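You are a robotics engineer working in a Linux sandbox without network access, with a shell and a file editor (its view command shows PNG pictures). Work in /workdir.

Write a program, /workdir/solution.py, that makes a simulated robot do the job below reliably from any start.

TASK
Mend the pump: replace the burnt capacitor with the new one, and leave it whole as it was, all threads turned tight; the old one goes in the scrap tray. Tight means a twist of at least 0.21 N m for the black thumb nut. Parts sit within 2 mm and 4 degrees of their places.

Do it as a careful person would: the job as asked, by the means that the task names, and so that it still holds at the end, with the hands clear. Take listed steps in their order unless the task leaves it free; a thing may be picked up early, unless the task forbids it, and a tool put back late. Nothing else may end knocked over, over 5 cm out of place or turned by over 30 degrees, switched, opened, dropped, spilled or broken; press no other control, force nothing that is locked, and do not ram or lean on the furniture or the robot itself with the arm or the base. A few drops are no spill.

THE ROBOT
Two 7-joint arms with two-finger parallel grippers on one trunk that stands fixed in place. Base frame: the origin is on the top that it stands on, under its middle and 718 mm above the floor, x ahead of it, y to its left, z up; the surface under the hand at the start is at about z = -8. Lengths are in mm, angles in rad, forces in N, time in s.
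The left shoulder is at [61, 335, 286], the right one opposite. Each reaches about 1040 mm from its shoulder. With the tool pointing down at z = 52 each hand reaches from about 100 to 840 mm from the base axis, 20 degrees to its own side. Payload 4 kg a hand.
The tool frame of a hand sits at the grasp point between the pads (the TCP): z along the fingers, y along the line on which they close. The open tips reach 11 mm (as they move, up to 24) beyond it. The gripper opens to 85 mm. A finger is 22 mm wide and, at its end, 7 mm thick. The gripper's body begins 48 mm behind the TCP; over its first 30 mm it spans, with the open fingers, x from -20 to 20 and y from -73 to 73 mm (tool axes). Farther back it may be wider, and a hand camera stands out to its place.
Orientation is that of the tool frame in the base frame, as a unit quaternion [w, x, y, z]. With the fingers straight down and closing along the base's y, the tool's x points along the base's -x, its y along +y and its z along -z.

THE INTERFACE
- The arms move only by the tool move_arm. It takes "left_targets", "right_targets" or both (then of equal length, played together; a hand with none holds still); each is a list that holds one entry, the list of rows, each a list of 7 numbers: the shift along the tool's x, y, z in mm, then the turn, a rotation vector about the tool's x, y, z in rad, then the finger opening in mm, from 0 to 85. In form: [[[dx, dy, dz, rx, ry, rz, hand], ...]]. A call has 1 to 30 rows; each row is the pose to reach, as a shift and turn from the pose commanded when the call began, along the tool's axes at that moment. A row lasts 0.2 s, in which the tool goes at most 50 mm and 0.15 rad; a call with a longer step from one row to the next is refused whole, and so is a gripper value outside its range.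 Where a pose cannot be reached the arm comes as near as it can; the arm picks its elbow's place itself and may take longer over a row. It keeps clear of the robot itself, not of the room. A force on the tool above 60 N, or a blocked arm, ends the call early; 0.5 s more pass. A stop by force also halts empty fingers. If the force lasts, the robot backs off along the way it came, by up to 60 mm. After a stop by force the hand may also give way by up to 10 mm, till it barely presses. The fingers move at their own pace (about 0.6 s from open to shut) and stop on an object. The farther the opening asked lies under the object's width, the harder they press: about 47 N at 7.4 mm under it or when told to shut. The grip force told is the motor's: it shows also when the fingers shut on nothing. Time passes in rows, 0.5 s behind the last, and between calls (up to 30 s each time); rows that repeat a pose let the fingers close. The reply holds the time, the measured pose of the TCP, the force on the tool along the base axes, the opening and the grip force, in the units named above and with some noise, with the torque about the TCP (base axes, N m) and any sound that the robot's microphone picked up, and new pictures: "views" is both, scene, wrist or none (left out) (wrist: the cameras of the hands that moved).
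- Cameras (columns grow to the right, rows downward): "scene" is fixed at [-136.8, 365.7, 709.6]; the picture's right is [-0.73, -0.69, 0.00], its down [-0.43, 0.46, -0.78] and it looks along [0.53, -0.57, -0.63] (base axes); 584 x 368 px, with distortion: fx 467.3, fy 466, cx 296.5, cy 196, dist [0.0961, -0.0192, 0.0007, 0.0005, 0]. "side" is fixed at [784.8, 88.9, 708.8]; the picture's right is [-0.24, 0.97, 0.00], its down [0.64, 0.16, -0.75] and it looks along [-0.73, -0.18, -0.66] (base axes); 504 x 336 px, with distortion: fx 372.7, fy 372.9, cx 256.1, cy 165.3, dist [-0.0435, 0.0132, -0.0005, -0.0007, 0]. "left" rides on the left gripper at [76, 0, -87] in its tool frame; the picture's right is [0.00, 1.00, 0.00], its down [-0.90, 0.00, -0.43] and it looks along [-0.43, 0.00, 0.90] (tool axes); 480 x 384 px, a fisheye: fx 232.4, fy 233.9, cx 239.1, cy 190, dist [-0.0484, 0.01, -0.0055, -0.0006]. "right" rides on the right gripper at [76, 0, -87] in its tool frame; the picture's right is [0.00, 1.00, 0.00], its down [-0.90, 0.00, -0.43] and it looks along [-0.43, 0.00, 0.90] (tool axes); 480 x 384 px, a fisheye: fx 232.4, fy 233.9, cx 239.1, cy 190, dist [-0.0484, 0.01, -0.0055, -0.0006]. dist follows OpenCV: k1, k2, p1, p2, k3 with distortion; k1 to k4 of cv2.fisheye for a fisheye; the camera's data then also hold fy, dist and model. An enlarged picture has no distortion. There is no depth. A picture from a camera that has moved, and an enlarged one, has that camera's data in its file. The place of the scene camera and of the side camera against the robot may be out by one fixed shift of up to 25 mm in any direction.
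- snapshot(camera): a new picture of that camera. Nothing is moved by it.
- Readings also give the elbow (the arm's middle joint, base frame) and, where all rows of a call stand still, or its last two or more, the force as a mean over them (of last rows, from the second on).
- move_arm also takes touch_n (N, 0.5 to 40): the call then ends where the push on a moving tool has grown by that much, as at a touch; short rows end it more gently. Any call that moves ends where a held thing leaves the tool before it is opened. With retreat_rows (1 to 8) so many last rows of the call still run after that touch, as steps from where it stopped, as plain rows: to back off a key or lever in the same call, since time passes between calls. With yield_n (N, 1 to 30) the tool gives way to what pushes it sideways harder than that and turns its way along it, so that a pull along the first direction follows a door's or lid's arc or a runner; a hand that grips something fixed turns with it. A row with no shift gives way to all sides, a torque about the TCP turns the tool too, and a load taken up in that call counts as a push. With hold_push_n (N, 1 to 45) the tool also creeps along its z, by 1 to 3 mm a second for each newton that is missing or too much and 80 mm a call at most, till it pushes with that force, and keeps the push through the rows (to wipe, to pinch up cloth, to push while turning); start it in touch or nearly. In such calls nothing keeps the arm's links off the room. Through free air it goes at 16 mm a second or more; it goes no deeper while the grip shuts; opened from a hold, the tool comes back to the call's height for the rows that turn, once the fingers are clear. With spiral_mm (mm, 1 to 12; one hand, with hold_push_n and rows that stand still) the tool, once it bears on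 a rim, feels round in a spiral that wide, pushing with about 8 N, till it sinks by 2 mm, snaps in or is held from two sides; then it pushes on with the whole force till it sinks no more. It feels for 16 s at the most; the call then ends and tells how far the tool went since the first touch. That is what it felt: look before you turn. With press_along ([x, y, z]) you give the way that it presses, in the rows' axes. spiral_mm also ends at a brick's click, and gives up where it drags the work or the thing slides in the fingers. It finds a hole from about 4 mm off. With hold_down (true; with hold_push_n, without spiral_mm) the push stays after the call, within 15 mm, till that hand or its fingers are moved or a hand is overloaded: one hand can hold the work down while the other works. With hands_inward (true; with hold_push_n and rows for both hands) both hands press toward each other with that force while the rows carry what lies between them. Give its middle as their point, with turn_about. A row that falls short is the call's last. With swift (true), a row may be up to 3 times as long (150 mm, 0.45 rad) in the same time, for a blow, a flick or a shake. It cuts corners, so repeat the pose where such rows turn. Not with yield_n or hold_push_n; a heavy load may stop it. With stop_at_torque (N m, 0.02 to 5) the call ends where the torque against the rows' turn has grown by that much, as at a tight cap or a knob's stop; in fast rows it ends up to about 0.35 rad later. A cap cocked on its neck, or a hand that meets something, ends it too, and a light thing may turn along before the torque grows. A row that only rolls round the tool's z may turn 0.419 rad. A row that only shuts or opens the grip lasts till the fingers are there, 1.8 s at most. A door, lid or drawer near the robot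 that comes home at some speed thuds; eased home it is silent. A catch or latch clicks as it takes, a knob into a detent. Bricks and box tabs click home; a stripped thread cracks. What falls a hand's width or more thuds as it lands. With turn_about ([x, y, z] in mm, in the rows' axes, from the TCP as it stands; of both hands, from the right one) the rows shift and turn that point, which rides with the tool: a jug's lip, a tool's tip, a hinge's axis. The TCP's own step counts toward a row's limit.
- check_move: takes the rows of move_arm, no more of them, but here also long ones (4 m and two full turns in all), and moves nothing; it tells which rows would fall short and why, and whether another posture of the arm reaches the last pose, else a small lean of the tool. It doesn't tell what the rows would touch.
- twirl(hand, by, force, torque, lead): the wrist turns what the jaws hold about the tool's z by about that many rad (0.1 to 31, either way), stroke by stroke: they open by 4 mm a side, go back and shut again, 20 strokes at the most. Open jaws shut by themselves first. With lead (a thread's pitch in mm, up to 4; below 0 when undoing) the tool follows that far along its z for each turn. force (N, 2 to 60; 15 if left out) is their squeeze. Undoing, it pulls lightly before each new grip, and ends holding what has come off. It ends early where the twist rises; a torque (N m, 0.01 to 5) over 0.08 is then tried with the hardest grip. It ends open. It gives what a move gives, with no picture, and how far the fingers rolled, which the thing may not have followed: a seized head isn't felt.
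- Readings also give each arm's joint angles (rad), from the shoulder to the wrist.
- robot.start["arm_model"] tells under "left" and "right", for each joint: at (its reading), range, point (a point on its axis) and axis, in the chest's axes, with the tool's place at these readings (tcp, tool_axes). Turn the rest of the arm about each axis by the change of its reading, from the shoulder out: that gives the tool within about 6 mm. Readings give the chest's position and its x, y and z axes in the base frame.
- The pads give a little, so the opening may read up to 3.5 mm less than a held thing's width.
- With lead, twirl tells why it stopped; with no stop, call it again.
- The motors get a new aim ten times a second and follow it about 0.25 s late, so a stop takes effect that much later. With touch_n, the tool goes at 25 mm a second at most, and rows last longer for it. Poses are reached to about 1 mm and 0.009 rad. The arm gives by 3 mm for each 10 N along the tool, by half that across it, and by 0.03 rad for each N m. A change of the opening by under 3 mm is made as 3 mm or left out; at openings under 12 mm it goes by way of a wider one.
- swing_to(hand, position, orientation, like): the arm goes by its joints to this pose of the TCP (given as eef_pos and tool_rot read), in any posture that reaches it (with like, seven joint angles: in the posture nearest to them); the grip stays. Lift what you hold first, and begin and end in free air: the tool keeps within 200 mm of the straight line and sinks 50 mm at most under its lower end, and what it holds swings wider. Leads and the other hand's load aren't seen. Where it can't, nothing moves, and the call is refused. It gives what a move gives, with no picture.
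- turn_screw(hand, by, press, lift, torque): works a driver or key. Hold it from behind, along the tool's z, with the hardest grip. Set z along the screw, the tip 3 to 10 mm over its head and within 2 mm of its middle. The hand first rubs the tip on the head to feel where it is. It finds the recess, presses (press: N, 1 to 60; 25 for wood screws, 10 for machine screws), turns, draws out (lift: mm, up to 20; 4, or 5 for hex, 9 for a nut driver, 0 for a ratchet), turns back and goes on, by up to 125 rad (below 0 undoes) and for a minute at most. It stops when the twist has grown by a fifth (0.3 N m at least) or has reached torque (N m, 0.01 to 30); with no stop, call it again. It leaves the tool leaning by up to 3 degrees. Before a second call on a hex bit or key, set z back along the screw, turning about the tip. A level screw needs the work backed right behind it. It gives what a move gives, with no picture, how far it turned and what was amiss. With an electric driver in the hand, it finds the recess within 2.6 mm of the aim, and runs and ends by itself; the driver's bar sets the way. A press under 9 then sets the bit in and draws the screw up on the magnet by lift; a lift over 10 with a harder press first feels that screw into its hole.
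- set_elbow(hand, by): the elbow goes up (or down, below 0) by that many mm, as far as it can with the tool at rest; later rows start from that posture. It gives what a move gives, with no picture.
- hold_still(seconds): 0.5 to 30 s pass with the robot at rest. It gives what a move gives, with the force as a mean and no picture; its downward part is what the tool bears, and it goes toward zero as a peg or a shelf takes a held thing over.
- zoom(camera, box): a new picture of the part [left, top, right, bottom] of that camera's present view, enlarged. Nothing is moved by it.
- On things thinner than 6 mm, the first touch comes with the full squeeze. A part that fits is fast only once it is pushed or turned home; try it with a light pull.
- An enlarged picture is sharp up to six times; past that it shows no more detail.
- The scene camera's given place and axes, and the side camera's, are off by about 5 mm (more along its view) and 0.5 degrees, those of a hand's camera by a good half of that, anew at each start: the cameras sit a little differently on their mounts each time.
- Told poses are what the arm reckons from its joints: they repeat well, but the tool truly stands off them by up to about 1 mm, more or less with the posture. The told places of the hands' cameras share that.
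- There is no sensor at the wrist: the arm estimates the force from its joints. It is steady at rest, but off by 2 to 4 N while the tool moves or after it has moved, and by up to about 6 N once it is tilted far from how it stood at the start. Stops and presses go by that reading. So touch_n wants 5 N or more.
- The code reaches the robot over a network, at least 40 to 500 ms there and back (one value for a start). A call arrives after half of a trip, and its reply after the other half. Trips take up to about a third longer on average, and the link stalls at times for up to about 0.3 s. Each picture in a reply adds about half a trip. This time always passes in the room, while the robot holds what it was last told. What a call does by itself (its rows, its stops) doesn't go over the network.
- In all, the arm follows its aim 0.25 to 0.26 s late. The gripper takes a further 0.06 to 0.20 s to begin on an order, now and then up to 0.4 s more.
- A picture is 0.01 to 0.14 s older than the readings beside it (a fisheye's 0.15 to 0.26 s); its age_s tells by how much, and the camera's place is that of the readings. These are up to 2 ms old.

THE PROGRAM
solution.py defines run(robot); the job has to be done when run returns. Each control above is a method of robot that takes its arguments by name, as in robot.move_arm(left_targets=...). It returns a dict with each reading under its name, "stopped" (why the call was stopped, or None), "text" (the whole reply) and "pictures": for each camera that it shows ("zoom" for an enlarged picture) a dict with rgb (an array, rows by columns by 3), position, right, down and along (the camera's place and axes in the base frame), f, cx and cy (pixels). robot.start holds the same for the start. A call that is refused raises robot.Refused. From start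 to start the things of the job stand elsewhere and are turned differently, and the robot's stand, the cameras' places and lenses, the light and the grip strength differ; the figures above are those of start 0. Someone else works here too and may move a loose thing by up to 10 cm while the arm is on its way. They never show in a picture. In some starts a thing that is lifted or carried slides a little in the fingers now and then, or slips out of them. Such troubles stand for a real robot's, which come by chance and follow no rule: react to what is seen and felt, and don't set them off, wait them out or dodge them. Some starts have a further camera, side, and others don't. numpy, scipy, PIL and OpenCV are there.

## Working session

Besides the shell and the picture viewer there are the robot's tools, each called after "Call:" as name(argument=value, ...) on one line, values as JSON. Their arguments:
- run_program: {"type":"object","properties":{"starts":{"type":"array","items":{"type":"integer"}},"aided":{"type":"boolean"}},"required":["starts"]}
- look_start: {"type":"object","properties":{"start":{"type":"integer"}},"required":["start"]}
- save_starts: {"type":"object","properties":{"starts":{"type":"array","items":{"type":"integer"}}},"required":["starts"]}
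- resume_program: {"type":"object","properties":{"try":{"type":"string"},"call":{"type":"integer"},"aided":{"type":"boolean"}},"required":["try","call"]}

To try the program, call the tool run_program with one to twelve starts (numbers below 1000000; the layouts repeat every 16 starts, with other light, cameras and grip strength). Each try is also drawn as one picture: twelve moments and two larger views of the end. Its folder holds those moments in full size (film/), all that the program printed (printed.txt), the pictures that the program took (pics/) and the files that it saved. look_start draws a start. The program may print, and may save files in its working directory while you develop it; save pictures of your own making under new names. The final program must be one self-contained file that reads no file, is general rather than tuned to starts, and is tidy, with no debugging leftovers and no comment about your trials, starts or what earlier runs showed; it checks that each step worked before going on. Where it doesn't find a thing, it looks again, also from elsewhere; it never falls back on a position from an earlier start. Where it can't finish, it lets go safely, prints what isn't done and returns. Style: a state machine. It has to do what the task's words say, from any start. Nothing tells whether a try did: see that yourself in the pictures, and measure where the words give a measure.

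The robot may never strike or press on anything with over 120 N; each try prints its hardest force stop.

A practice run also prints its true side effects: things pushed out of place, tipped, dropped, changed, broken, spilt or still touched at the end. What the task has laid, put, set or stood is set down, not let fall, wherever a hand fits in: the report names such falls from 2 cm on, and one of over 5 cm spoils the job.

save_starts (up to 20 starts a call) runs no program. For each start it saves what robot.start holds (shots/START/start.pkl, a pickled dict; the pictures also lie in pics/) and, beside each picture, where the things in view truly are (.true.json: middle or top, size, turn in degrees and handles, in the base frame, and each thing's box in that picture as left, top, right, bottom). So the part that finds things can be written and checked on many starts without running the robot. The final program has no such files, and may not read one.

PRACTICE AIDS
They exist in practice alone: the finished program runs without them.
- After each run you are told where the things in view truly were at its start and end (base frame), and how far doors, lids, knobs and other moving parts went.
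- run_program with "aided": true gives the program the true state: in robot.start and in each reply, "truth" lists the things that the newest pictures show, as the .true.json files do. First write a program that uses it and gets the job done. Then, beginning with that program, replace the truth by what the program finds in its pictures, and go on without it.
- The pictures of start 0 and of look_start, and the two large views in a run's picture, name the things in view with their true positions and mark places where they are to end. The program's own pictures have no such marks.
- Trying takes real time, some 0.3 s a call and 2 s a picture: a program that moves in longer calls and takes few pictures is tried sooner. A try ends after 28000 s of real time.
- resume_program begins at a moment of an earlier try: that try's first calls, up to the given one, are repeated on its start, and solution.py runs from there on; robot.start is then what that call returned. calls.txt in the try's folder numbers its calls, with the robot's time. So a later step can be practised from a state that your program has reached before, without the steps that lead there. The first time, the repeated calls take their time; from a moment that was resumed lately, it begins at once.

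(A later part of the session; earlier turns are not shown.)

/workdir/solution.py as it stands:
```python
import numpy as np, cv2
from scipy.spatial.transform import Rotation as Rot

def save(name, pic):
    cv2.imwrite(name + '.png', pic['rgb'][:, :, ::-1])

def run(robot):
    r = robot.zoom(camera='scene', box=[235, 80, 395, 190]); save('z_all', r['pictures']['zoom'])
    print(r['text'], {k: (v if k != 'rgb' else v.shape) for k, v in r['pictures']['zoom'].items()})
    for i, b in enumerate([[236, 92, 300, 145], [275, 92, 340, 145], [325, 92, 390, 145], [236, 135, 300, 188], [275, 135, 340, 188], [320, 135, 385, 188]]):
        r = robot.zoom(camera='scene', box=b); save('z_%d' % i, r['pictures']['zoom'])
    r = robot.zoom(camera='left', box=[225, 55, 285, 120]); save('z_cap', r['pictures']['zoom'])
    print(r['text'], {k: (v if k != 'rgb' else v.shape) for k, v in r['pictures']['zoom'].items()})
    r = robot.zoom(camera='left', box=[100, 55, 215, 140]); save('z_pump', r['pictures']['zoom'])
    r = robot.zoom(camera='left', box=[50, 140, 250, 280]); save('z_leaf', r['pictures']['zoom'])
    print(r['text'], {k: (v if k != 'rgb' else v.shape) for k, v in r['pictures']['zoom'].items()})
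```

```bash
cd /workdir; cat > truth.py <<'EOF'
import json,glob
def truth(s):
    seen={}
    for f in glob.glob(f'/workdir/shots/{s}/pics/*.true.json'):
        for t in json.load(open(f))['things']:
            if 'centre' in t or t['name'] not in seen: seen[t['name']]={k:v for k,v in t.items() if k not in('box','name')}
    return seen
EOF
python3 -c "
from truth import truth
import os,pickle
for l in range(16):
  for s in range(l,64,16):
    if not os.path.exists(f'shots/{s}'): continue
    t=truth(s); d=pickle.load(open(f'shots/{s}/start.pkl','rb'))
    print(s,[(k[-6:],t[k].get('centre',t[k].get('top')),t[k]['yaw'],t[k].get('tilt'),t[k]['size'][0]) for k in ['blue water pump','black thumb nut','new capacitor','spares block'] if k in t], len(d['pictures']))
"
```

```text
0 [('r pump', [286.0, -41.0, 83.0], -76.0, 0, 211.0), ('mb nut', [288.0, -51.0, 176.0], -62.0, 0, 28.0), ('acitor', [275.0, 95.0, 6.0], -91.0, 90, 28.0), (' block', [243.0, 149.0, 2.0], -90.0, 0, 65.0)] 4
16 [('r pump', [286.0, -41.0, 83.0], -76.0, 0, 211.0), ('mb nut', [288.0, -51.0, 176.0], -62.0, 0, 28.0), ('acitor', [275.0, 95.0, 6.0], -91.0, 90, 28.0), (' block', [243.0, 149.0, 2.0], -90.0, 0, 65.0)] 4
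1 [('r pump', [223.0, 41.0, 86.0], -84.0, 0, 210.0), ('mb nut', [224.0, 31.0, 177.0], -61.0, 0, 28.0), ('acitor', [220.0, 168.0, 9.0], -69.0, 90, 28.0), (' block', [206.0, 248.0, 5.0], -54.0, 0, 65.0)] 4
17 [('r pump', [223.0, 41.0, 86.0], -84.0, 0, 210.0), ('mb nut', [224.0, 31.0, 177.0], -61.0, 0, 28.0), ('acitor', [220.0, 168.0, 9.0], -69.0, 90, 28.0), (' block', [206.0, 248.0, 5.0], -54.0, 0, 65.0)] 4
2 [('r pump', [292.0, -14.0, 90.0], -86.0, 0, 215.0), ('mb nut', [292.0, -24.0, 183.0], 109.0, 0, 29.0), ('acitor', [265.0, 233.0, 11.0], 117.0, 90, 29.0), (' block', [317.0, 175.0, 7.0], -77.0, 0, 67.0)] 4
18 [('r pump', [292.0, -14.0, 90.0], -86.0, 0, 215.0), ('mb nut', [292.0, -24.0, 183.0], 109.0, 0, 29.0), ('acitor', [265.0, 233.0, 11.0], 117.0, 90, 29.0), (' block', [317.0, 176.0, 7.0], -77.0, 0, 67.0)] 4
3 [('r pump', [125.0, -3.0, 89.0], -104.0, 0, 222.0), ('mb nut', [123.0, -13.0, 185.0], 63.0, 0, 30.0), ('acitor', [282.0, 221.0, 11.0], 134.0, 78, 30.0), (' block', [263.0, 165.0, 4.0], -92.0, 0, 69.0)] 4
19 [('r pump', [125.0, -3.0, 89.0], -104.0, 0, 222.0), ('mb nut', [123.0, -13.0, 185.0], 63.0, 0, 30.0), ('acitor', [282.0, 221.0, 11.0], 134.0, 78, 30.0), (' block', [263.0, 165.0, 4.0], -92.0, 0, 69.0)] 4
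4 [('r pump', [204.0, 372.0, 95.0], 72.0, 0, 243.0), ('mb nut', [207.0, 384.0, 200.0], 72.0, 0, 32.0), ('acitor', [16.0, 66.0, 6.0], 69.0, 90, 32.0)] 4
20 [('r pump', [204.0, 372.0, 95.0], 72.0, 0, 243.0), ('mb nut', [207.0, 384.0, 200.0], 72.0, 0, 32.0), ('acitor', [16.0, 66.0, 6.0], 69.0, 90, 32.0)] 4
36 [('r pump', [204.0, 372.0, 95.0], 72.0, 0, 243.0), ('mb nut', [207.0, 384.0, 200.0], 72.0, 0, 32.0), ('acitor', [16.0, 66.0, 6.0], 69.0, 90, 32.0)] 4
52 [('r pump', [204.0, 372.0, 95.0], 72.0, 0, 243.0), ('mb nut', [207.0, 384.0, 200.0], 72.0, 0, 32.0), ('acitor', [16.0, 66.0, 6.0], 69.0, 90, 32.0)] 4
5 [('r pump', [153.0, -109.0, 86.0], -68.0, 0, 221.0), ('mb nut', [157.0, -119.0, 183.0], -100.0, 0, 29.0), ('acitor', [307.0, 75.0, 6.0], -143.0, 90, 29.0), (' block', [275.0, 131.0, 1.0], -88.0, 0, 68.0)] 4
21 [('r pump', [153.0, -109.0, 86.0], -68.0, 0, 221.0), ('mb nut', [157.0, -119.0, 183.0], -100.0, 0, 29.0), ('acitor', [307.0, 75.0, 6.0], -143.0, 90, 29.0)] 4
6 [('r pump', [149.0, 31.0, 91.0], -105.0, 0, 229.0), ('mb nut', [146.0, 20.0, 190.0], -10.0, 0, 30.0), ('acitor', [373.0, 149.0, 8.0], 146.0, 90, 30.0), (' block', [277.0, 188.0, 3.0], -112.0, 0, 71.0)] 4
22 [('r pump', [149.0, 31.0, 91.0], -105.0, 0, 229.0), ('mb nut', [146.0, 20.0, 190.0], -10.0, 0, 30.0), ('acitor', [373.0, 149.0, 8.0], 146.0, 90, 30.0), (' block', [277.0, 188.0, 3.0], -112.0, 0, 71.0)] 4
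7 [('r pump', [267.0, -32.0, 90.0], -98.0, 0, 223.0), ('mb nut', [266.0, -42.0, 185.0], -98.0, 0, 30.0), ('acitor', [245.0, 219.0, 11.0], 132.0, 80, 30.0), (' block', [210.0, 161.0, 4.0], -99.0, 0, 69.0)] 4
23 [('r pump', [267.0, -32.0, 90.0], -98.0, 0, 223.0), ('mb nut', [266.0, -42.0, 185.0], -98.0, 0, 30.0), ('acitor', [245.0, 219.0, 11.0], 132.0, 80, 30.0), (' block', [210.0, 161.0, 4.0], -99.0, 0, 69.0)] 4
8 [('r pump', [131.0, 16.0, 97.0], 87.0, 0, 229.0), ('mb nut', [132.0, 28.0, 196.0], -95.0, 0, 30.0), ('acitor', [-9.0, -88.0, 14.0], -93.0, 90, 30.0)] 4
24 [('r pump', [131.0, 16.0, 97.0], 87.0, 0, 229.0), ('mb nut', [132.0, 28.0, 196.0], -95.0, 0, 30.0), ('acitor', [-9.0, -88.0, 14.0], -93.0, 90, 30.0)] 4
40 [('r pump', [131.0, 16.0, 97.0], 87.0, 0, 229.0), ('mb nut', [132.0, 28.0, 196.0], -95.0, 0, 30.0), ('acitor', [-9.0, -88.0, 14.0], -93.0, 90, 30.0)] 4
56 [('r pump', [131.0, 16.0, 97.0], 87.0, 0, 229.0), ('mb nut', [132.0, 28.0, 196.0], -95.0, 0, 30.0), ('acitor', [-9.0, -88.0, 14.0], -93.0, 90, 30.0)] 4
9 [('r pump', [192.0, -43.0, 88.0], -98.0, 0, 215.0), ('mb nut', [191.0, -54.0, 180.0], -98.0, 0, 29.0), ('acitor', [289.0, 163.0, 12.0], 76.0, 80, 29.0)] 4
25 [('r pump', [192.0, -43.0, 88.0], -98.0, 0, 215.0), ('mb nut', [191.0, -54.0, 180.0], -98.0, 0, 29.0), ('acitor', [289.0, 163.0, 12.0], 76.0, 80, 29.0), (' block', [229.0, 174.0, 5.0], -91.0, 0, 67.0)] 4
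10 [('r pump', [259.0, 14.0, 91.0], -108.0, 0, 215.0), ('mb nut', [256.0, 4.0, 184.0], -108.0, 0, 29.0), ('acitor', [290.0, 211.0, 13.0], -10.0, 90, 29.0), (' block', [239.0, 208.0, 9.0], -98.0, 0, 67.0)] 4
26 [('r pump', [259.0, 14.0, 91.0], -108.0, 0, 215.0), ('mb nut', [256.0, 4.0, 184.0], -108.0, 0, 29.0), ('acitor', [290.0, 211.0, 13.0], -10.0, 90, 29.0), (' block', [239.0, 208.0, 9.0], -98.0, 0, 67.0)] 4
11 [('r pump', [194.0, -153.0, 94.0], -13.0, 0, 221.0), ('mb nut', [204.0, -156.0, 188.0], -13.0, 0, 29.0), ('acitor', [303.0, 78.0, 13.0], -19.0, 90, 29.0)] 4
27 [('r pump', [194.0, -153.0, 94.0], -13.0, 0, 221.0), ('mb nut', [204.0, -156.0, 188.0], -13.0, 0, 29.0), ('acitor', [303.0, 78.0, 13.0], -19.0, 90, 29.0)] 4
12 [('r pump', [205.0, -75.0, 94.0], -90.0, 0, 219.0), ('mb nut', [205.0, -86.0, 190.0], 106.0, 0, 29.0), ('acitor', [155.0, 151.0, 17.0], 155.0, 79, 29.0)] 4
28 [('r pump', [205.0, -75.0, 94.0], -90.0, 0, 219.0), ('mb nut', [205.0, -86.0, 190.0], 106.0, 0, 29.0), ('acitor', [155.0, 151.0, 17.0], 155.0, 79, 29.0)] 4
13 [('r pump', [234.0, 30.0, 95.0], -110.0, 0, 223.0), ('mb nut', [231.0, 20.0, 190.0], -110.0, 0, 30.0), ('acitor', [207.0, 297.0, 13.0], 86.0, 90, 30.0)] 4
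29 [('r pump', [234.0, 30.0, 95.0], -110.0, 0, 223.0), ('mb nut', [231.0, 20.0, 190.0], -110.0, 0, 30.0), ('acitor', [207.0, 297.0, 13.0], 86.0, 90, 30.0)] 4
14 [('r pump', [225.0, -174.0, 94.0], -74.0, 0, 225.0), ('mb nut', [228.0, -184.0, 190.0], -74.0, 0, 30.0), ('acitor', [340.0, 173.0, 12.0], 49.0, 90, 30.0)] 4
30 [('r pump', [225.0, -174.0, 94.0], -74.0, 0, 225.0), ('mb nut', [228.0, -184.0, 190.0], -74.0, 0, 30.0), ('acitor', [340.0, 173.0, 12.0], 49.0, 90, 30.0), (' block', [235.0, 27.0, 7.0], -92.0, 0, 70.0)] 4
15 [('r pump', [264.0, -66.0, 90.0], -79.0, 0, 212.0), ('mb nut', [266.0, -76.0, 182.0], 168.0, 0, 28.0), ('acitor', [244.0, 141.0, 13.0], -99.0, 90, 28.0)] 4
31 [('r pump', [264.0, -66.0, 90.0], -79.0, 0, 212.0), ('mb nut', [266.0, -76.0, 182.0], 168.0, 0, 28.0), ('acitor', [244.0, 141.0, 13.0], -99.0, 90, 28.0), (' block', [183.0, 185.0, 9.0], -47.0, 0, 66.0)] 4
```

```bash
cd /workdir; python3 -c "
import cv2,numpy as np
ims=[]
for s,c in [(4,'scene'),(20,'scene'),(36,'side'),(8,'side'),(24,'scene'),(40,'side')]:
    im=cv2.imread(f'shots/{s}/pics/000_{c}.png'); ims.append(cv2.resize(im,(800,510),interpolation=cv2.INTER_CUBIC))
cv2.imwrite('view/a.png',np.vstack([np.hstack(ims[i*2:i*2+2]) for i in range(3)]))
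"
```

```text
(no output)
```

View /workdir/view/a.png

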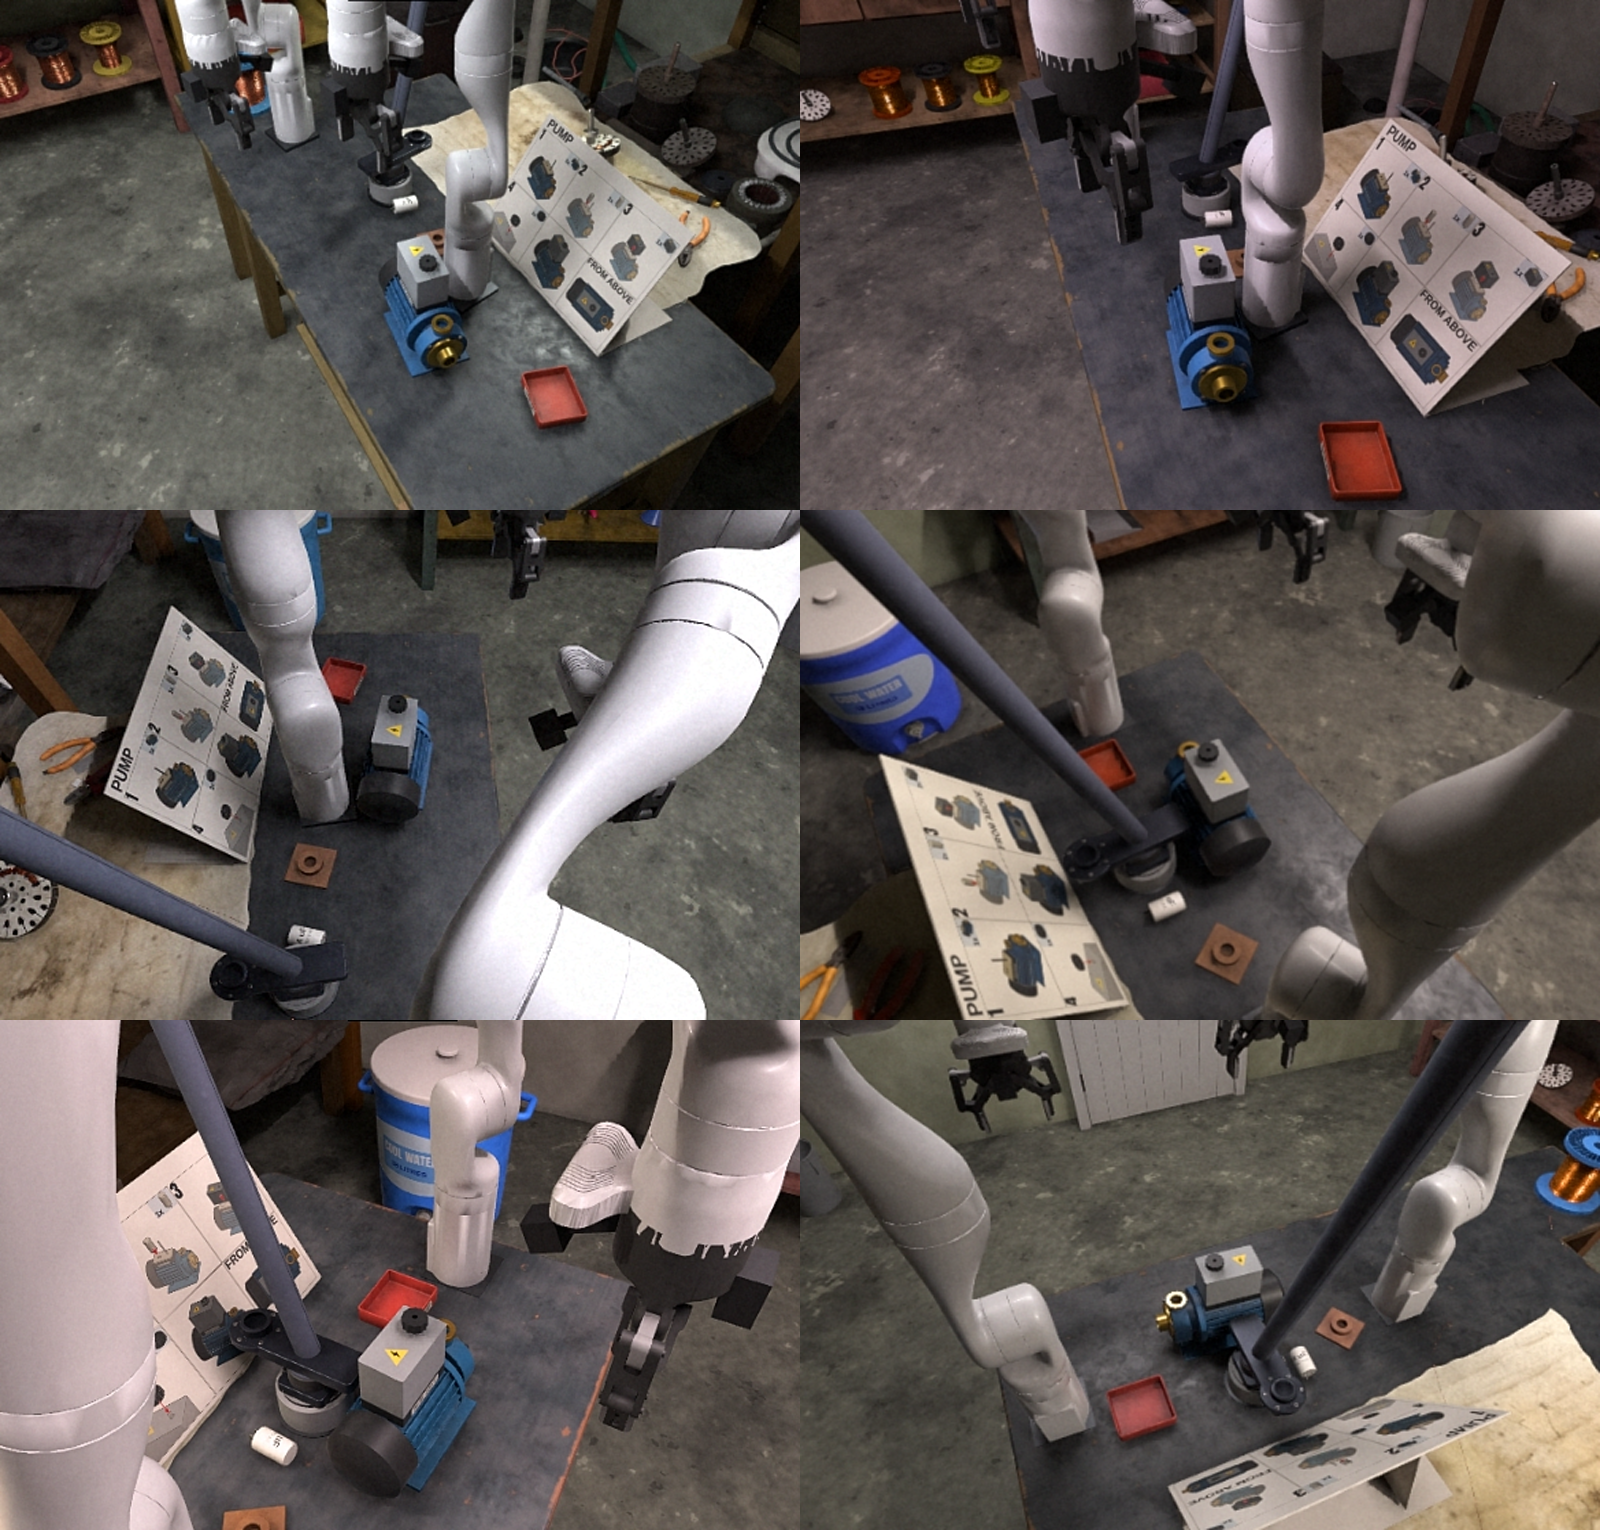

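View /workdir/runs/002_start10/film.png

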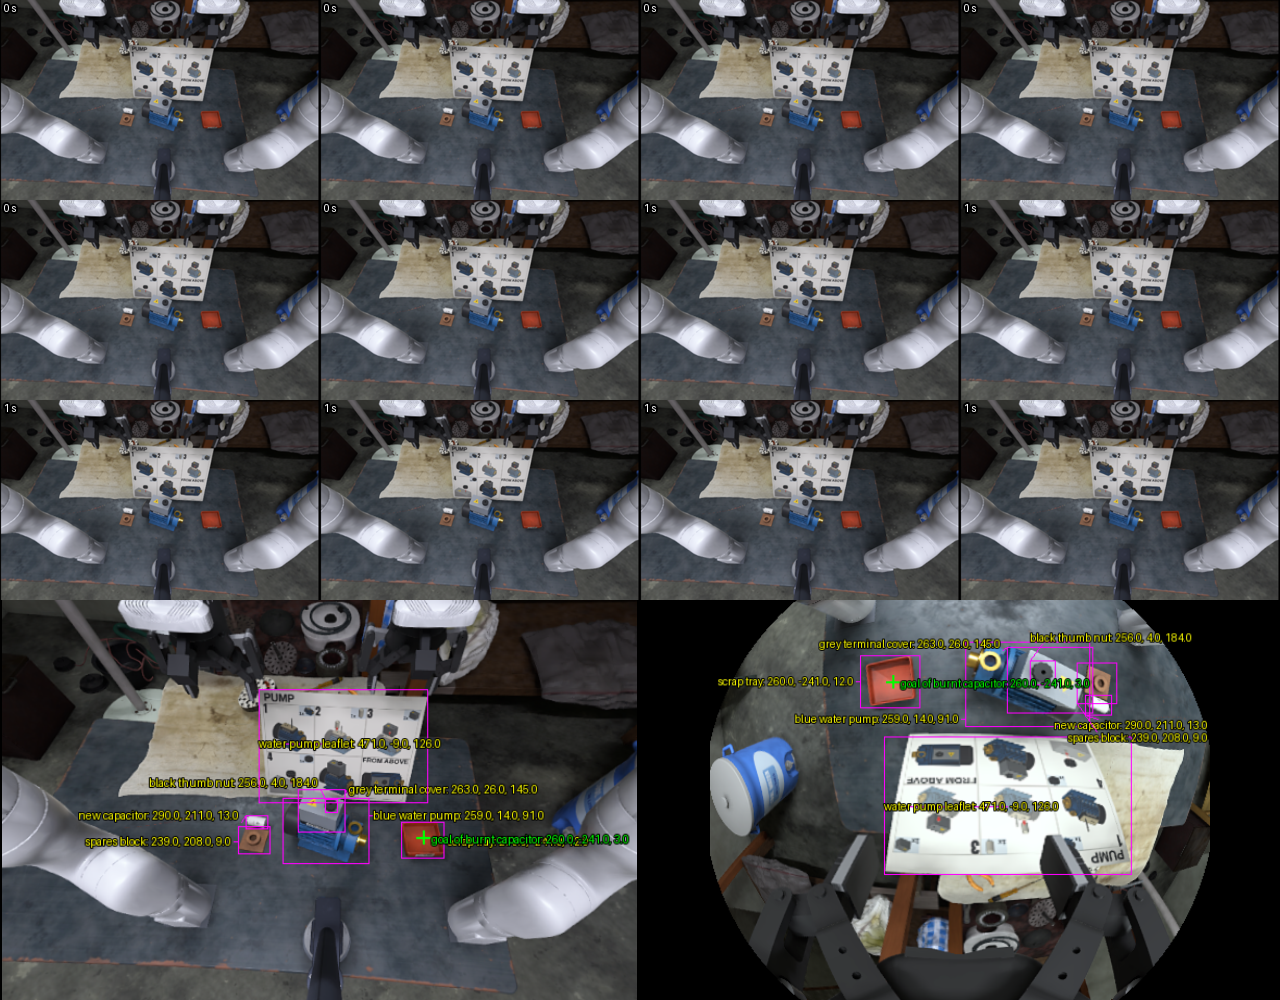

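```bash
cd /workdir; cat > lib0.py <<'EOF'
import numpy as np, cv2, pickle, math
from scipy.spatial.transform import Rotation as Rot

def save(name, pic):
    cv2.imwrite(name + '.png', pic['rgb'][:, :, ::-1])
def down(yaw):
    # tool z down, tool x (camera side) along the given bearing
    x = np.array([math.cos(yaw), math.sin(yaw), 0]); z = np.array([0, 0, -1.])
    return np.column_stack([x, np.cross(z, x), z])
def project(pic, P):
    d = np.atleast_2d(P) - pic['position']
    c = np.column_stack([d @ pic['right'], d @ pic['down'], d @ pic['along']])
    if pic.get('model') == 'fisheye':
        r = np.hypot(c[:, 0], c[:, 1]) + 1e-9; t = np.arctan2(r, c[:, 2]); k = pic['dist']
        td = t * (1 + k[0]*t**2 + k[1]*t**4 + k[2]*t**6 + k[3]*t**8)
        return np.column_stack([pic['cx'] + pic['f']*td*c[:, 0]/r, pic['cy'] + pic['fy']*td*c[:, 1]/r])
    return np.column_stack([pic['cx'] + pic['f']*c[:, 0]/c[:, 2], pic['cy'] + pic.get('fy', pic['f'])*c[:, 1]/c[:, 2]])
class Bot:
    def __init__(s, robot):
        s.robot = robot; s.r = dict(robot.start); s.grip = {h: min(85, s.r[h+'_grip_width']) for h in ('left', 'right')}
        s.n = 0; s.truth = {}; s.note(robot.start); s.fish = {}
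        for h in ('left', 'right'):
            if h in robot.start.get('pictures', {}): s.fish[h] = robot.start['pictures'][h]
    def note(s, r):
        t = r.get('truth')
        if t:
            for a in (t['things'] if isinstance(t, dict) else t):
                if 'centre' in a: s.truth[a['name']] = a
    def call(s, name, quiet=False, **k):
        r = getattr(s.robot, name)(**k); s.n += 1
        s.r.update({a: b for a, b in r.items()}); s.note(r)
        if not quiet: print('--', s.n, name, {a: b for a, b in k.items() if 'targets' not in a}, '\n', r['text'])
        return r
    def pose(s, h):
        q = s.r[h+'_tool_rot']
        return np.array(s.r[h+'_eef_pos'], float), Rot.from_quat([q[1], q[2], q[3], q[0]]).as_matrix()
    def brief(s, h):
        return f"{h} t={s.r['clock']} p={s.r[h+'_eef_pos']} q={s.r[h+'_tool_rot']} F={s.r[h+'_wrist_force']} M={s.r[h+'_moment']} w={s.r[h+'_grip_width']} ff={s.r[h+'_finger_force']} stop={s.r.get('stopped')}"
    def rows(s, h, rows, quiet=True, **k):
        r = s.call('move_arm', quiet=quiet, **{h+'_targets': [[[float(v) for v in w] for w in rows]]}, **k)
        s.grip[h] = rows[-1][6]
        if quiet: print('--', s.n, s.brief(h))
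        return r
    def go(s, h, p=None, R=None, grip=None, step=40, rstep=0.13, hold=1, **k):
        p0, R0 = s.pose(h)
        p = p0 if p is None else np.array(p, float); R = R0 if R is None else R
        g = s.grip[h] if grip is None else grip
        while True:
            p0, R0 = s.pose(h)
            d = R0.T @ (p - p0); w = Rot.from_matrix(R0.T @ R).as_rotvec()
            n = max(1, int(np.ceil(np.linalg.norm(d)/step)), int(np.ceil(np.linalg.norm(w)/rstep)))
            m = min(n, 30 - hold)
            rows = [[*(d*i/n), *(w*i/n), g] for i in range(1, m+1)]
            rows += [rows[-1]]*hold
            r = s.rows(h, rows, **k)
            if m == n or r['stopped']: return r
    def rel(s, h, d=(0, 0, 0), w=(0, 0, 0), grip=None, n=1, hold=0, **k):
        g = s.grip[h] if grip is None else grip
        rows = [[*(np.array(d)*i/n), *(np.array(w)*i/n), g] for i in range(1, n+1)]
        return s.rows(h, rows + [rows[-1]]*hold, **k)
    def snap(s, h, name=None):
        r = s.call('snapshot', quiet=True, camera=h); pic = r['pictures'][h]; s.fish[h] = pic
        if name: save(name, pic)
        return pic
    def zoom(s, h, P, half, name=None):
        pic = dict(s.fish[h]) if h in s.fish else s.snap(h)
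        p, R = s.pose(h)
        c, sn = math.cos(0.4445), math.sin(0.4445)
        pic.update(position=p + R @ [76, 0, -87], right=R @ [0, 1, 0], down=R @ [-c, 0, -sn], along=R @ [-sn, 0, c])
        u, v = project(pic, np.array(P, float))[0]
        box = [max(0, u-half), max(0, v-half), min(480, u+half), min(384, v+half)]
        r = s.call('zoom', quiet=True, camera=h, box=[int(round(b)) for b in box]); z = r['pictures']['zoom']
        z['tcp'], z['R'] = p, R
        if name: save(name, z); pickle.dump(z, open(name+'.pkl', 'wb'))
        return z
EOF
cat > e1.py <<'EOF'
def run(robot):
    b = Bot(robot); h = 'left'
    print(b.truth)
    nut = np.array(b.truth['black thumb nut']['centre']); yaw = math.radians(b.truth['blue water pump']['yaw'])
    b.go('right', [330, -330, 400])
    b.go(h, nut + [0, 0, 120], down(math.pi), quiet=False)
    b.zoom(h, nut, 60, 'a0')
    b.go(h, nut + [0, 0, 40], down(math.pi), quiet=False)
    b.snap(h, 'f1')
    b.zoom(h, nut, 45, 'a1')
    b.go(h, nut + [0, 0, 40], down(math.pi/2), quiet=False)
    b.zoom(h, nut, 45, 'a2')
    b.go(h, nut + [0, 0, 40], down(math.pi), quiet=False)
    b.go(h, nut + [0, 0, 14], down(math.pi), grip=45, step=10, quiet=False)
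    b.zoom(h, nut, 60, 'a3')
    b.call('twirl', hand=h, by=-3.0, force=25, lead=-1.0, torque=0.6)
    b.zoom(h, nut, 60, 'a4')
    for i in range(4):
        r = b.call('twirl', hand=h, by=-20.0, force=20, lead=-1.0)
        b.zoom(h, nut, 60, 'a5%d' % i)
        print(b.truth['black thumb nut'])
        if b.r[h+'_finger_force'] > 3: break
EOF
cat lib0.py e1.py > solution.py
```

```text
(no output)
```

Call:
run_program(starts=[13], aided=true)

```text
start 13: the program ran to its end; ended at 245 s after 19 calls; force stops 0; side effects: pump nut is still touched; picture: runs/004_start13/film.png
truly, at the start (base frame, mm): blue water pump middle [234.0, 30.0, 95.0], turned -110.0 degrees; grey terminal cover middle [239.0, 42.0, 150.0], turned -110.0 degrees; new capacitor middle [207.0, 297.0, 13.0], turned 86.0 degrees; black thumb nut middle [231.0, 20.0, 190.0], turned -110.0 degrees; scrap tray top [288.0, -216.0, 3.0], turned -97.0 degrees; water pump leaflet middle [476.0, 34.0, 125.0], turned -84.0 degrees; scrap tray middle [288.0, -216.0, 12.0], turned -97.0 degrees
truly, at the end (base frame, mm): blue water pump middle [234.0, 30.0, 95.0], turned -110.0 degrees; grey terminal cover middle [239.0, 42.0, 150.0], turned -110.0 degrees; new capacitor middle [207.0, 297.0, 13.0], turned 86.0 degrees; black thumb nut middle [230.0, 19.0, 202.0], turned 165.0 degrees; scrap tray top [288.0, -216.0, 3.0], turned -97.0 degrees; water pump leaflet middle [476.0, 34.0, 125.0], turned -84.0 degrees; spares block middle [202.0, 224.0, 9.0], turned -97.0 degrees; scrap tray middle [288.0, -216.0, 12.0], turned -97.0 degrees
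.33, 0.23, 0.03]
right_grip_width: 85.2
right_finger_force: 0.1
right_joint angles: [0.539, -0.136, 0.457, 1.672, 0.059, 1.59, 3.058]
right_elbow: [17.0, -363.2, 703.0]
chest position: [-0.0, -0.1, 285.8]
chest axes: [[1.0, 0.0, 0.0], [0.0, 1.0, 0.0], [0.0, 0.0, 1.0]]
fingers rolled: -14.486
strokes: 6
{'name': 'black thumb nut', 'centre': [231.0, 19.0, 193.0], 'size': [30.0, 28.0, 17.0], 'yaw': 174.0, 'tilt': 0, 'foot_top_z': [185.0, 201.0]}
-- 16 twirl {'hand': 'left', 'by': -20.0, 'force': 20, 'lead': -1.0} 
 clock: 175.4
left_eef_pos: [230.8, 19.3, 212.1]
left_tool_rot: [-0.008, 0.692, 0.722, 0.002]
left_wrist_force: [-1.2, 1.0, -0.1]
left_mean force: [-1.17, 0.95, -0.42]
left_moment: [-0.21, -0.12, -0.09]
left_grip_width: 42.0
left_finger_force: 0.0
left_joint angles: [1.054, 0.234, -0.01, 1.922, 0.002, 1.002, -2.679]
left_elbow: [113.0, 248.0, 695.0]
right_eef_pos: [329.7, -329.7, 400.5]
right_tool_rot: [0.001, 0.0, 1.0, 0.0]
right_wrist_force: [0.6, 3.1, 1.8]
right_mean force: [0.66, 3.13, 1.89]
right_moment: [-0.34, 0.18, 0.02]
right_grip_width: 85.2
right_finger_force: 0.0
right_joint angles: [0.539, -0.136, 0.457, 1.672, 0.059, 1.59, 3.058]
right_elbow: [17.0, -363.2, 703.0]
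chest position: [-0.0, -0.1, 285.8]
chest axes: [[1.0, 0.0, 0.0], [0.0, 1.0, 0.0], [0.0, 0.0, 1.0]]
fingers rolled: -12.392
strokes: 5
{'name': 'black thumb nut', 'centre': [231.0, 19.0, 195.0], 'size': [30.0, 28.0, 17.0], 'yaw': 165.0, 'tilt': 0, 'foot_top_z': [186.0, 203.0]}
-- 18 twirl {'hand': 'left', 'by': -20.0, 'force': 20, 'lead': -1.0} 
 clock: 243.9
left_eef_pos: [230.9, 18.1, 219.9]
left_tool_rot: [-0.004, 0.689, 0.725, -0.003]
left_wrist_force: [-1.7, 1.1, -2.7]
left_moment: [-0.11, -0.07, -0.17]
left_grip_width: 28.0
left_finger_force: 43.7
left_joint angles: [1.049, 0.218, -0.012, 1.915, -0.005, 1.014, -2.681]
left_elbow: [109.7, 254.0, 697.1]
right_eef_pos: [329.7, -329.7, 400.5]
right_tool_rot: [0.001, 0.0, 1.0, 0.0]
right_wrist_force: [0.9, 3.2, 1.9]
right_moment: [-0.33, 0.23, 0.01]
right_grip_width: 85.2
right_finger_force: 0.2
right_joint angles: [0.539, -0.136, 0.457, 1.672, 0.059, 1.59, 3.058]
right_elbow: [17.0, -363.2, 703.0]
chest position: [-0.0, -0.1, 285.8]
chest axes: [[1.0, 0.0, 0.0], [0.0, 1.0, 0.0], [0.0, 0.0, 1.0]]
fingers rolled: -12.566
strokes: 5
stopped: it has come off its thread and is still held
{'name': 'black thumb nut', 'centre': [230.0, 19.0, 202.0], 'size': [30.0, 28.0, 17.0], 'yaw': 165.0, 'tilt': 1, 'foot_top_z': [193.0, 210.0]}
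```

```bash
cd /workdir; cat > pr.sh <<'EOF'
#!/bin/bash
# print a run's log without the bulky readings
grep -v -E "^(chest|left_elbow|right_elbow|${2:-zzzz}_)" $1/printed.txt
EOF
chmod +x pr.sh; ./pr.sh runs/004_start13 right | head -150; cat > mont.py <<'EOF'
import sys,cv2,numpy as np
out,cols=sys.argv[1],int(sys.argv[2]); fs=sys.argv[3:]
S=int(__import__('os').environ.get('S',480))
ims=[]
for f in fs:
    im=cv2.imread(f); k=S/max(im.shape[:2])
    if abs(k-1)>1e-6: im=cv2.resize(im,None,fx=k,fy=k,interpolation=cv2.INTER_AREA if k<1 else cv2.INTER_CUBIC)
    ims.append((f,im))
H=max(i.shape[0] for _,i in ims);W=max(i.shape[1] for _,i in ims)
res=[]
for f,im in ims:
    im=cv2.copyMakeBorder(im,0,H-im.shape[0],0,W-im.shape[1],0)
    p=f.split('/'); lab=(p[1].split('_')[-1]+' ' if len(p)>2 else '')+p[-1][:-4]
    cv2.putText(im,lab,(4,16),0,0.5,(0,255,255),1); res.append(im)
while len(res)%cols: res.append(np.zeros_like(res[0]))
cv2.imwrite('/workdir/view/'+out+'.png',np.vstack([np.hstack(res[i:i+cols]) for i in range(0,len(res),cols)]))
EOF
python3 mont.py a 3 runs/004_start13/{f1,a0,a1,a2,a3,a4,a50,a51,a52}.png
```

```text
{'blue water pump': {'name': 'blue water pump', 'centre': [234.0, 30.0, 95.0], 'size': [223.0, 108.0, 192.0], 'yaw': -110.0, 'tilt': 0, 'foot_top_z': [-1.0, 191.0]}, 'grey terminal cover': {'name': 'grey terminal cover', 'centre': [239.0, 42.0, 150.0], 'size': [95.0, 56.0, 63.0], 'yaw': -110.0, 'tilt': 0, 'foot_top_z': [119.0, 182.0]}, 'new capacitor': {'name': 'new capacitor', 'centre': [207.0, 297.0, 13.0], 'size': [30.0, 30.0, 59.0], 'yaw': 86.0, 'tilt': 90, 'foot_top_z': [-2.0, 29.0]}, 'black thumb nut': {'name': 'black thumb nut', 'centre': [231.0, 20.0, 190.0], 'size': [30.0, 28.0, 17.0], 'yaw': -110.0, 'tilt': 0, 'foot_top_z': [182.0, 199.0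]}, 'water pump leaflet': {'name': 'water pump leaflet', 'centre': [476.0, 34.0, 125.0], 'size': [397.0, 182.0, 251.0], 'yaw': -84.0, 'tilt': 0, 'foot_top_z': [0.0, 250.0]}, 'scrap tray': {'name': 'scrap tray', 'centre': [288.0, -216.0, 12.0], 'size': [92.0, 86.0, 27.0], 'yaw': -97.0, 'tilt': 0, 'foot_top_z': [-1.0, 26.0]}}
-- 1 right t=2.5 p=[329.6, -329.7, 400.6] q=[0.001, 0.0, 1.0, 0.001] F=[0.8, 3.0, 1.6] M=[-0.35, 0.23, 0.02] w=85.2 ff=0.0 stop=None
-- 2 move_arm {} 
 clock: 4.9
left_eef_pos: [230.8, 19.9, 309.3]
left_tool_rot: [0.0, -0.001, 1.0, 0.0]
left_wrist_force: [0.0, 1.8, -1.1]
left_moment: [-0.18, 0.2, 0.06]
left_grip_width: 85.2
left_finger_force: 0.1
left_joint angles: [0.787, 0.136, -0.318, 1.712, 0.044, 1.3, 2.026]
left joints allow a turn about the tool's z of: [1.047, -5.061]
-- 4 move_arm {} 
 clock: 7.1
left_eef_pos: [231.4, 20.5, 230.6]
left_tool_rot: [0.0, -0.001, 1.0, 0.0]
left_wrist_force: [-0.6, 0.3, -1.4]
left_moment: [-0.01, -0.06, -0.09]
left_grip_width: 85.2
left_finger_force: 0.0
left_joint angles: [0.791, 0.215, -0.325, 1.894, 0.079, 1.045, 1.993]
left joints allow a turn about the tool's z of: [2.269, -5.236]
-- 7 move_arm {} 
 clock: 12.3
left_eef_pos: [231.2, 19.6, 230.3]
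left_tool_rot: [0.001, 0.709, 0.705, 0.001]
left_wrist_force: [0.3, 0.5, 0.5]
left_moment: [0.01, 0.26, -0.05]
left_grip_width: 85.2
left_finger_force: 0.0
left_joint angles: [0.147, 0.517, -1.323, 1.874, 0.545, 1.187, 3.06]
left joints allow a turn about the tool's z of: [0.698, -6.283]
-- 9 move_arm {} 
 clock: 16.6
left_eef_pos: [230.5, 19.5, 230.0]
left_tool_rot: [0.0, 0.0, 1.0, 0.0]
left_wrist_force: [-1.0, 2.4, -1.1]
left_moment: [-0.38, -0.16, -0.18]
left_grip_width: 85.2
left_finger_force: 0.2
left_joint angles: [0.319, 0.337, -0.96, 1.88, 0.312, 1.086, 1.74]
left joints allow a turn about the tool's z of: [2.269, -5.061]
-- 10 move_arm {} 
 clock: 18.4
left_eef_pos: [230.9, 20.3, 204.2]
left_tool_rot: [-0.001, 0.0, 1.0, 0.0]
left_wrist_force: [-0.6, 1.5, -0.3]
left_moment: [-0.26, 0.03, -0.03]
left_grip_width: 45.2
left_finger_force: 0.0
left_joint angles: [0.349, 0.377, -0.934, 1.93, 0.356, 1.011, 1.7]
left joints allow a turn about the tool's z of: [2.269, -5.236]
-- 12 twirl {'hand': 'left', 'by': -3.0, 'force': 25, 'lead': -1.0, 'torque': 0.6} 
 clock: 31.0
left_eef_pos: [230.8, 19.2, 206.0]
left_tool_rot: [0.003, 0.998, -0.07, -0.002]
left_wrist_force: [0.6, 0.2, -2.2]
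left_mean force: [0.62, 0.34, -2.11]
left_moment: [-0.15, 0.26, -0.28]
left_grip_width: 42.0
left_finger_force: 0.0
left_joint angles: [0.831, 0.244, -0.278, 1.943, 0.073, 0.96, -1.002]
fingers rolled: -3.002
strokes: 2
-- 14 twirl {'hand': 'left', 'by': -20.0, 'force': 20, 'lead': -1.0} 
 clock: 106.4
left_eef_pos: [230.8, 19.8, 209.6]
left_tool_rot: [0.002, 0.627, 0.779, -0.001]
left_wrist_force: [-0.9, 0.4, 0.0]
left_mean force: [-0.79, 0.22, -0.03]
left_moment: [-0.14, -0.08, -0.22]
left_grip_width: 42.0
left_finger_force: 0.1
left_joint angles: [1.084, 0.222, 0.023, 1.946, -0.005, 0.969, -2.841]
fingers rolled: -14.486
strokes: 6
{'name': 'black thumb nut', 'centre': [231.0, 19.0, 193.0], 'size': [30.0, 28.0, 17.0], 'yaw': 174.0, 'tilt': 0, 'foot_top_z': [185.0, 201.0]}
-- 16 twirl {'hand': 'left', 'by': -20.0, 'force': 20, 'lead': -1.0} 
 clock: 175.4
left_eef_pos: [230.8, 19.3, 212.1]
left_tool_rot: [-0.008, 0.692, 0.722, 0.002]
left_wrist_force: [-1.2, 1.0, -0.1]
left_mean force: [-1.17, 0.95, -0.42]
left_moment: [-0.21, -0.12, -0.09]
left_grip_width: 42.0
left_finger_force: 0.0
left_joint angles: [1.054, 0.234, -0.01, 1.922, 0.002, 1.002, -2.679]
fingers rolled: -12.392
strokes: 5
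{'name': 'black thumb nut', 'centre': [231.0, 19.0, 195.0], 'size': [30.0, 28.0, 17.0], 'yaw': 165.0, 'tilt': 0, 'foot_top_z': [186.0, 203.0]}
-- 18 twirl {'hand': 'left', 'by': -20.0, 'force': 20, 'lead': -1.0} 
 clock: 243.9
left_eef_pos: [230.9, 18.1, 219.9]
left_tool_rot: [-0.004, 0.689, 0.725, -0.003]
left_wrist_force: [-1.7, 1.1, -2.7]
left_moment: [-0.11, -0.07, -0.17]
left_grip_width: 28.0
left_finger_force: 43.7
left_joint angles: [1.049, 0.218, -0.012, 1.915, -0.005, 1.014, -2.681]
fingers rolled: -12.566
strokes: 5
stopped: it has come off its thread and is still held
{'name': 'black thumb nut', 'centre': [230.0, 19.0, 202.0], 'size': [30.0, 28.0, 17.0], 'yaw': 165.0, 'tilt': 1, 'foot_top_z': [193.0, 210.0]}
```

View /workdir/view/a.png

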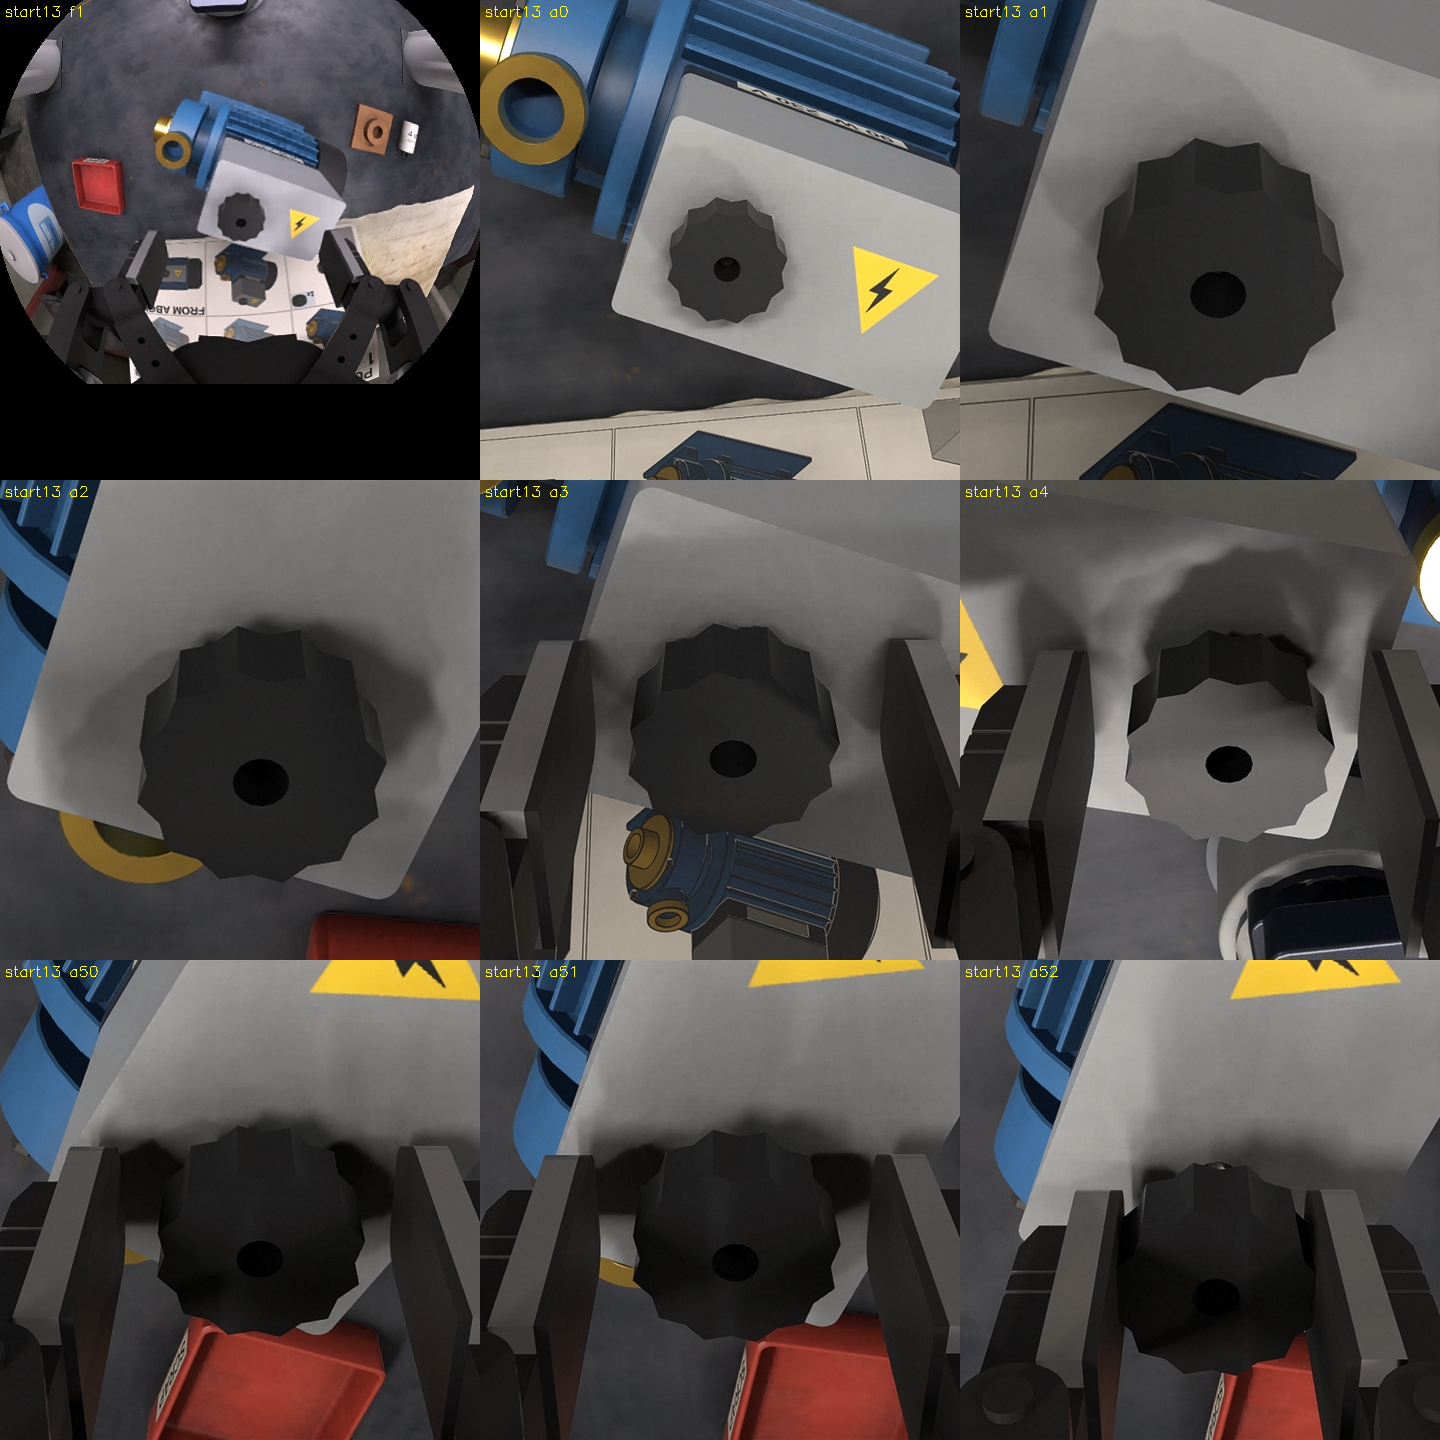

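```bash
cd /workdir; cat runs/004_start13/calls.txt | tail -4; cat > e2.py <<'EOF'
def run(robot):
    b = Bot(robot); h = 'left'; b.grip[h] = 15
    p, R = b.pose(h)
    b.snap(h)
    b.rel(h, (0, 0, -40), n=4, hold=1)
    b.zoom(h, [231, 20, 185], 45, 'b0')
    b.go(h, [300, 170, 260], down(math.pi))
    b.go(h, [300, 170, 45], down(math.pi))
    b.rel(h, (0, 0, 35), n=12, touch_n=6, quiet=False)
    b.rel(h, grip=45, hold=1)
    b.rel(h, (0, 0, -60), n=3)
    b.zoom(h, [300, 170, 10], 45, 'b1')
    b.go(h, [300, 170, 260], grip=85)
    yaw = math.radians(-110)
    R = down(yaw)
    b.go(h, [239, 42, 260], R, quiet=False)
    b.zoom(h, [239, 42, 182], 75, 'b2')
    b.go(h, [239, 42, 172], R, step=20)
    b.rel(h, grip=52, hold=2)
    b.zoom(h, [239, 42, 182], 100, 'b3')
    b.rel(h, (0, 0, -90), n=18, hold=1)
    b.snap(h, 'b4')
    b.go(h, [330, 190, 270], R)
    b.go(h, [330, 260, 270], R)
    b.go(h, [330, 260, 75], R)
    b.rel(h, (0, 0, 35), n=12, touch_n=6, quiet=False)
    b.rel(h, grip=85, hold=1)
    b.rel(h, (0, 0, -80), n=3)
    b.zoom(h, [330, 260, 62], 75, 'b5')
    b.go(h, [330, 260, 270], R)
    b.go(h, [245, 58, 240], down(math.pi+math.radians(-20)))
    b.snap(h, 'b6')
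    b.zoom(h, [239, 42, 150], 70, 'b7')
    b.go(h, [245, 58, 240], R)
    b.zoom(h, [239, 42, 150], 70, 'b8')
    print(b.truth)
EOF
cat lib0.py e2.py > solution.py
```

```text
16 175.4 s twirl
17 175.8 s zoom
18 243.9 s twirl
19 244.3 s zoom
```

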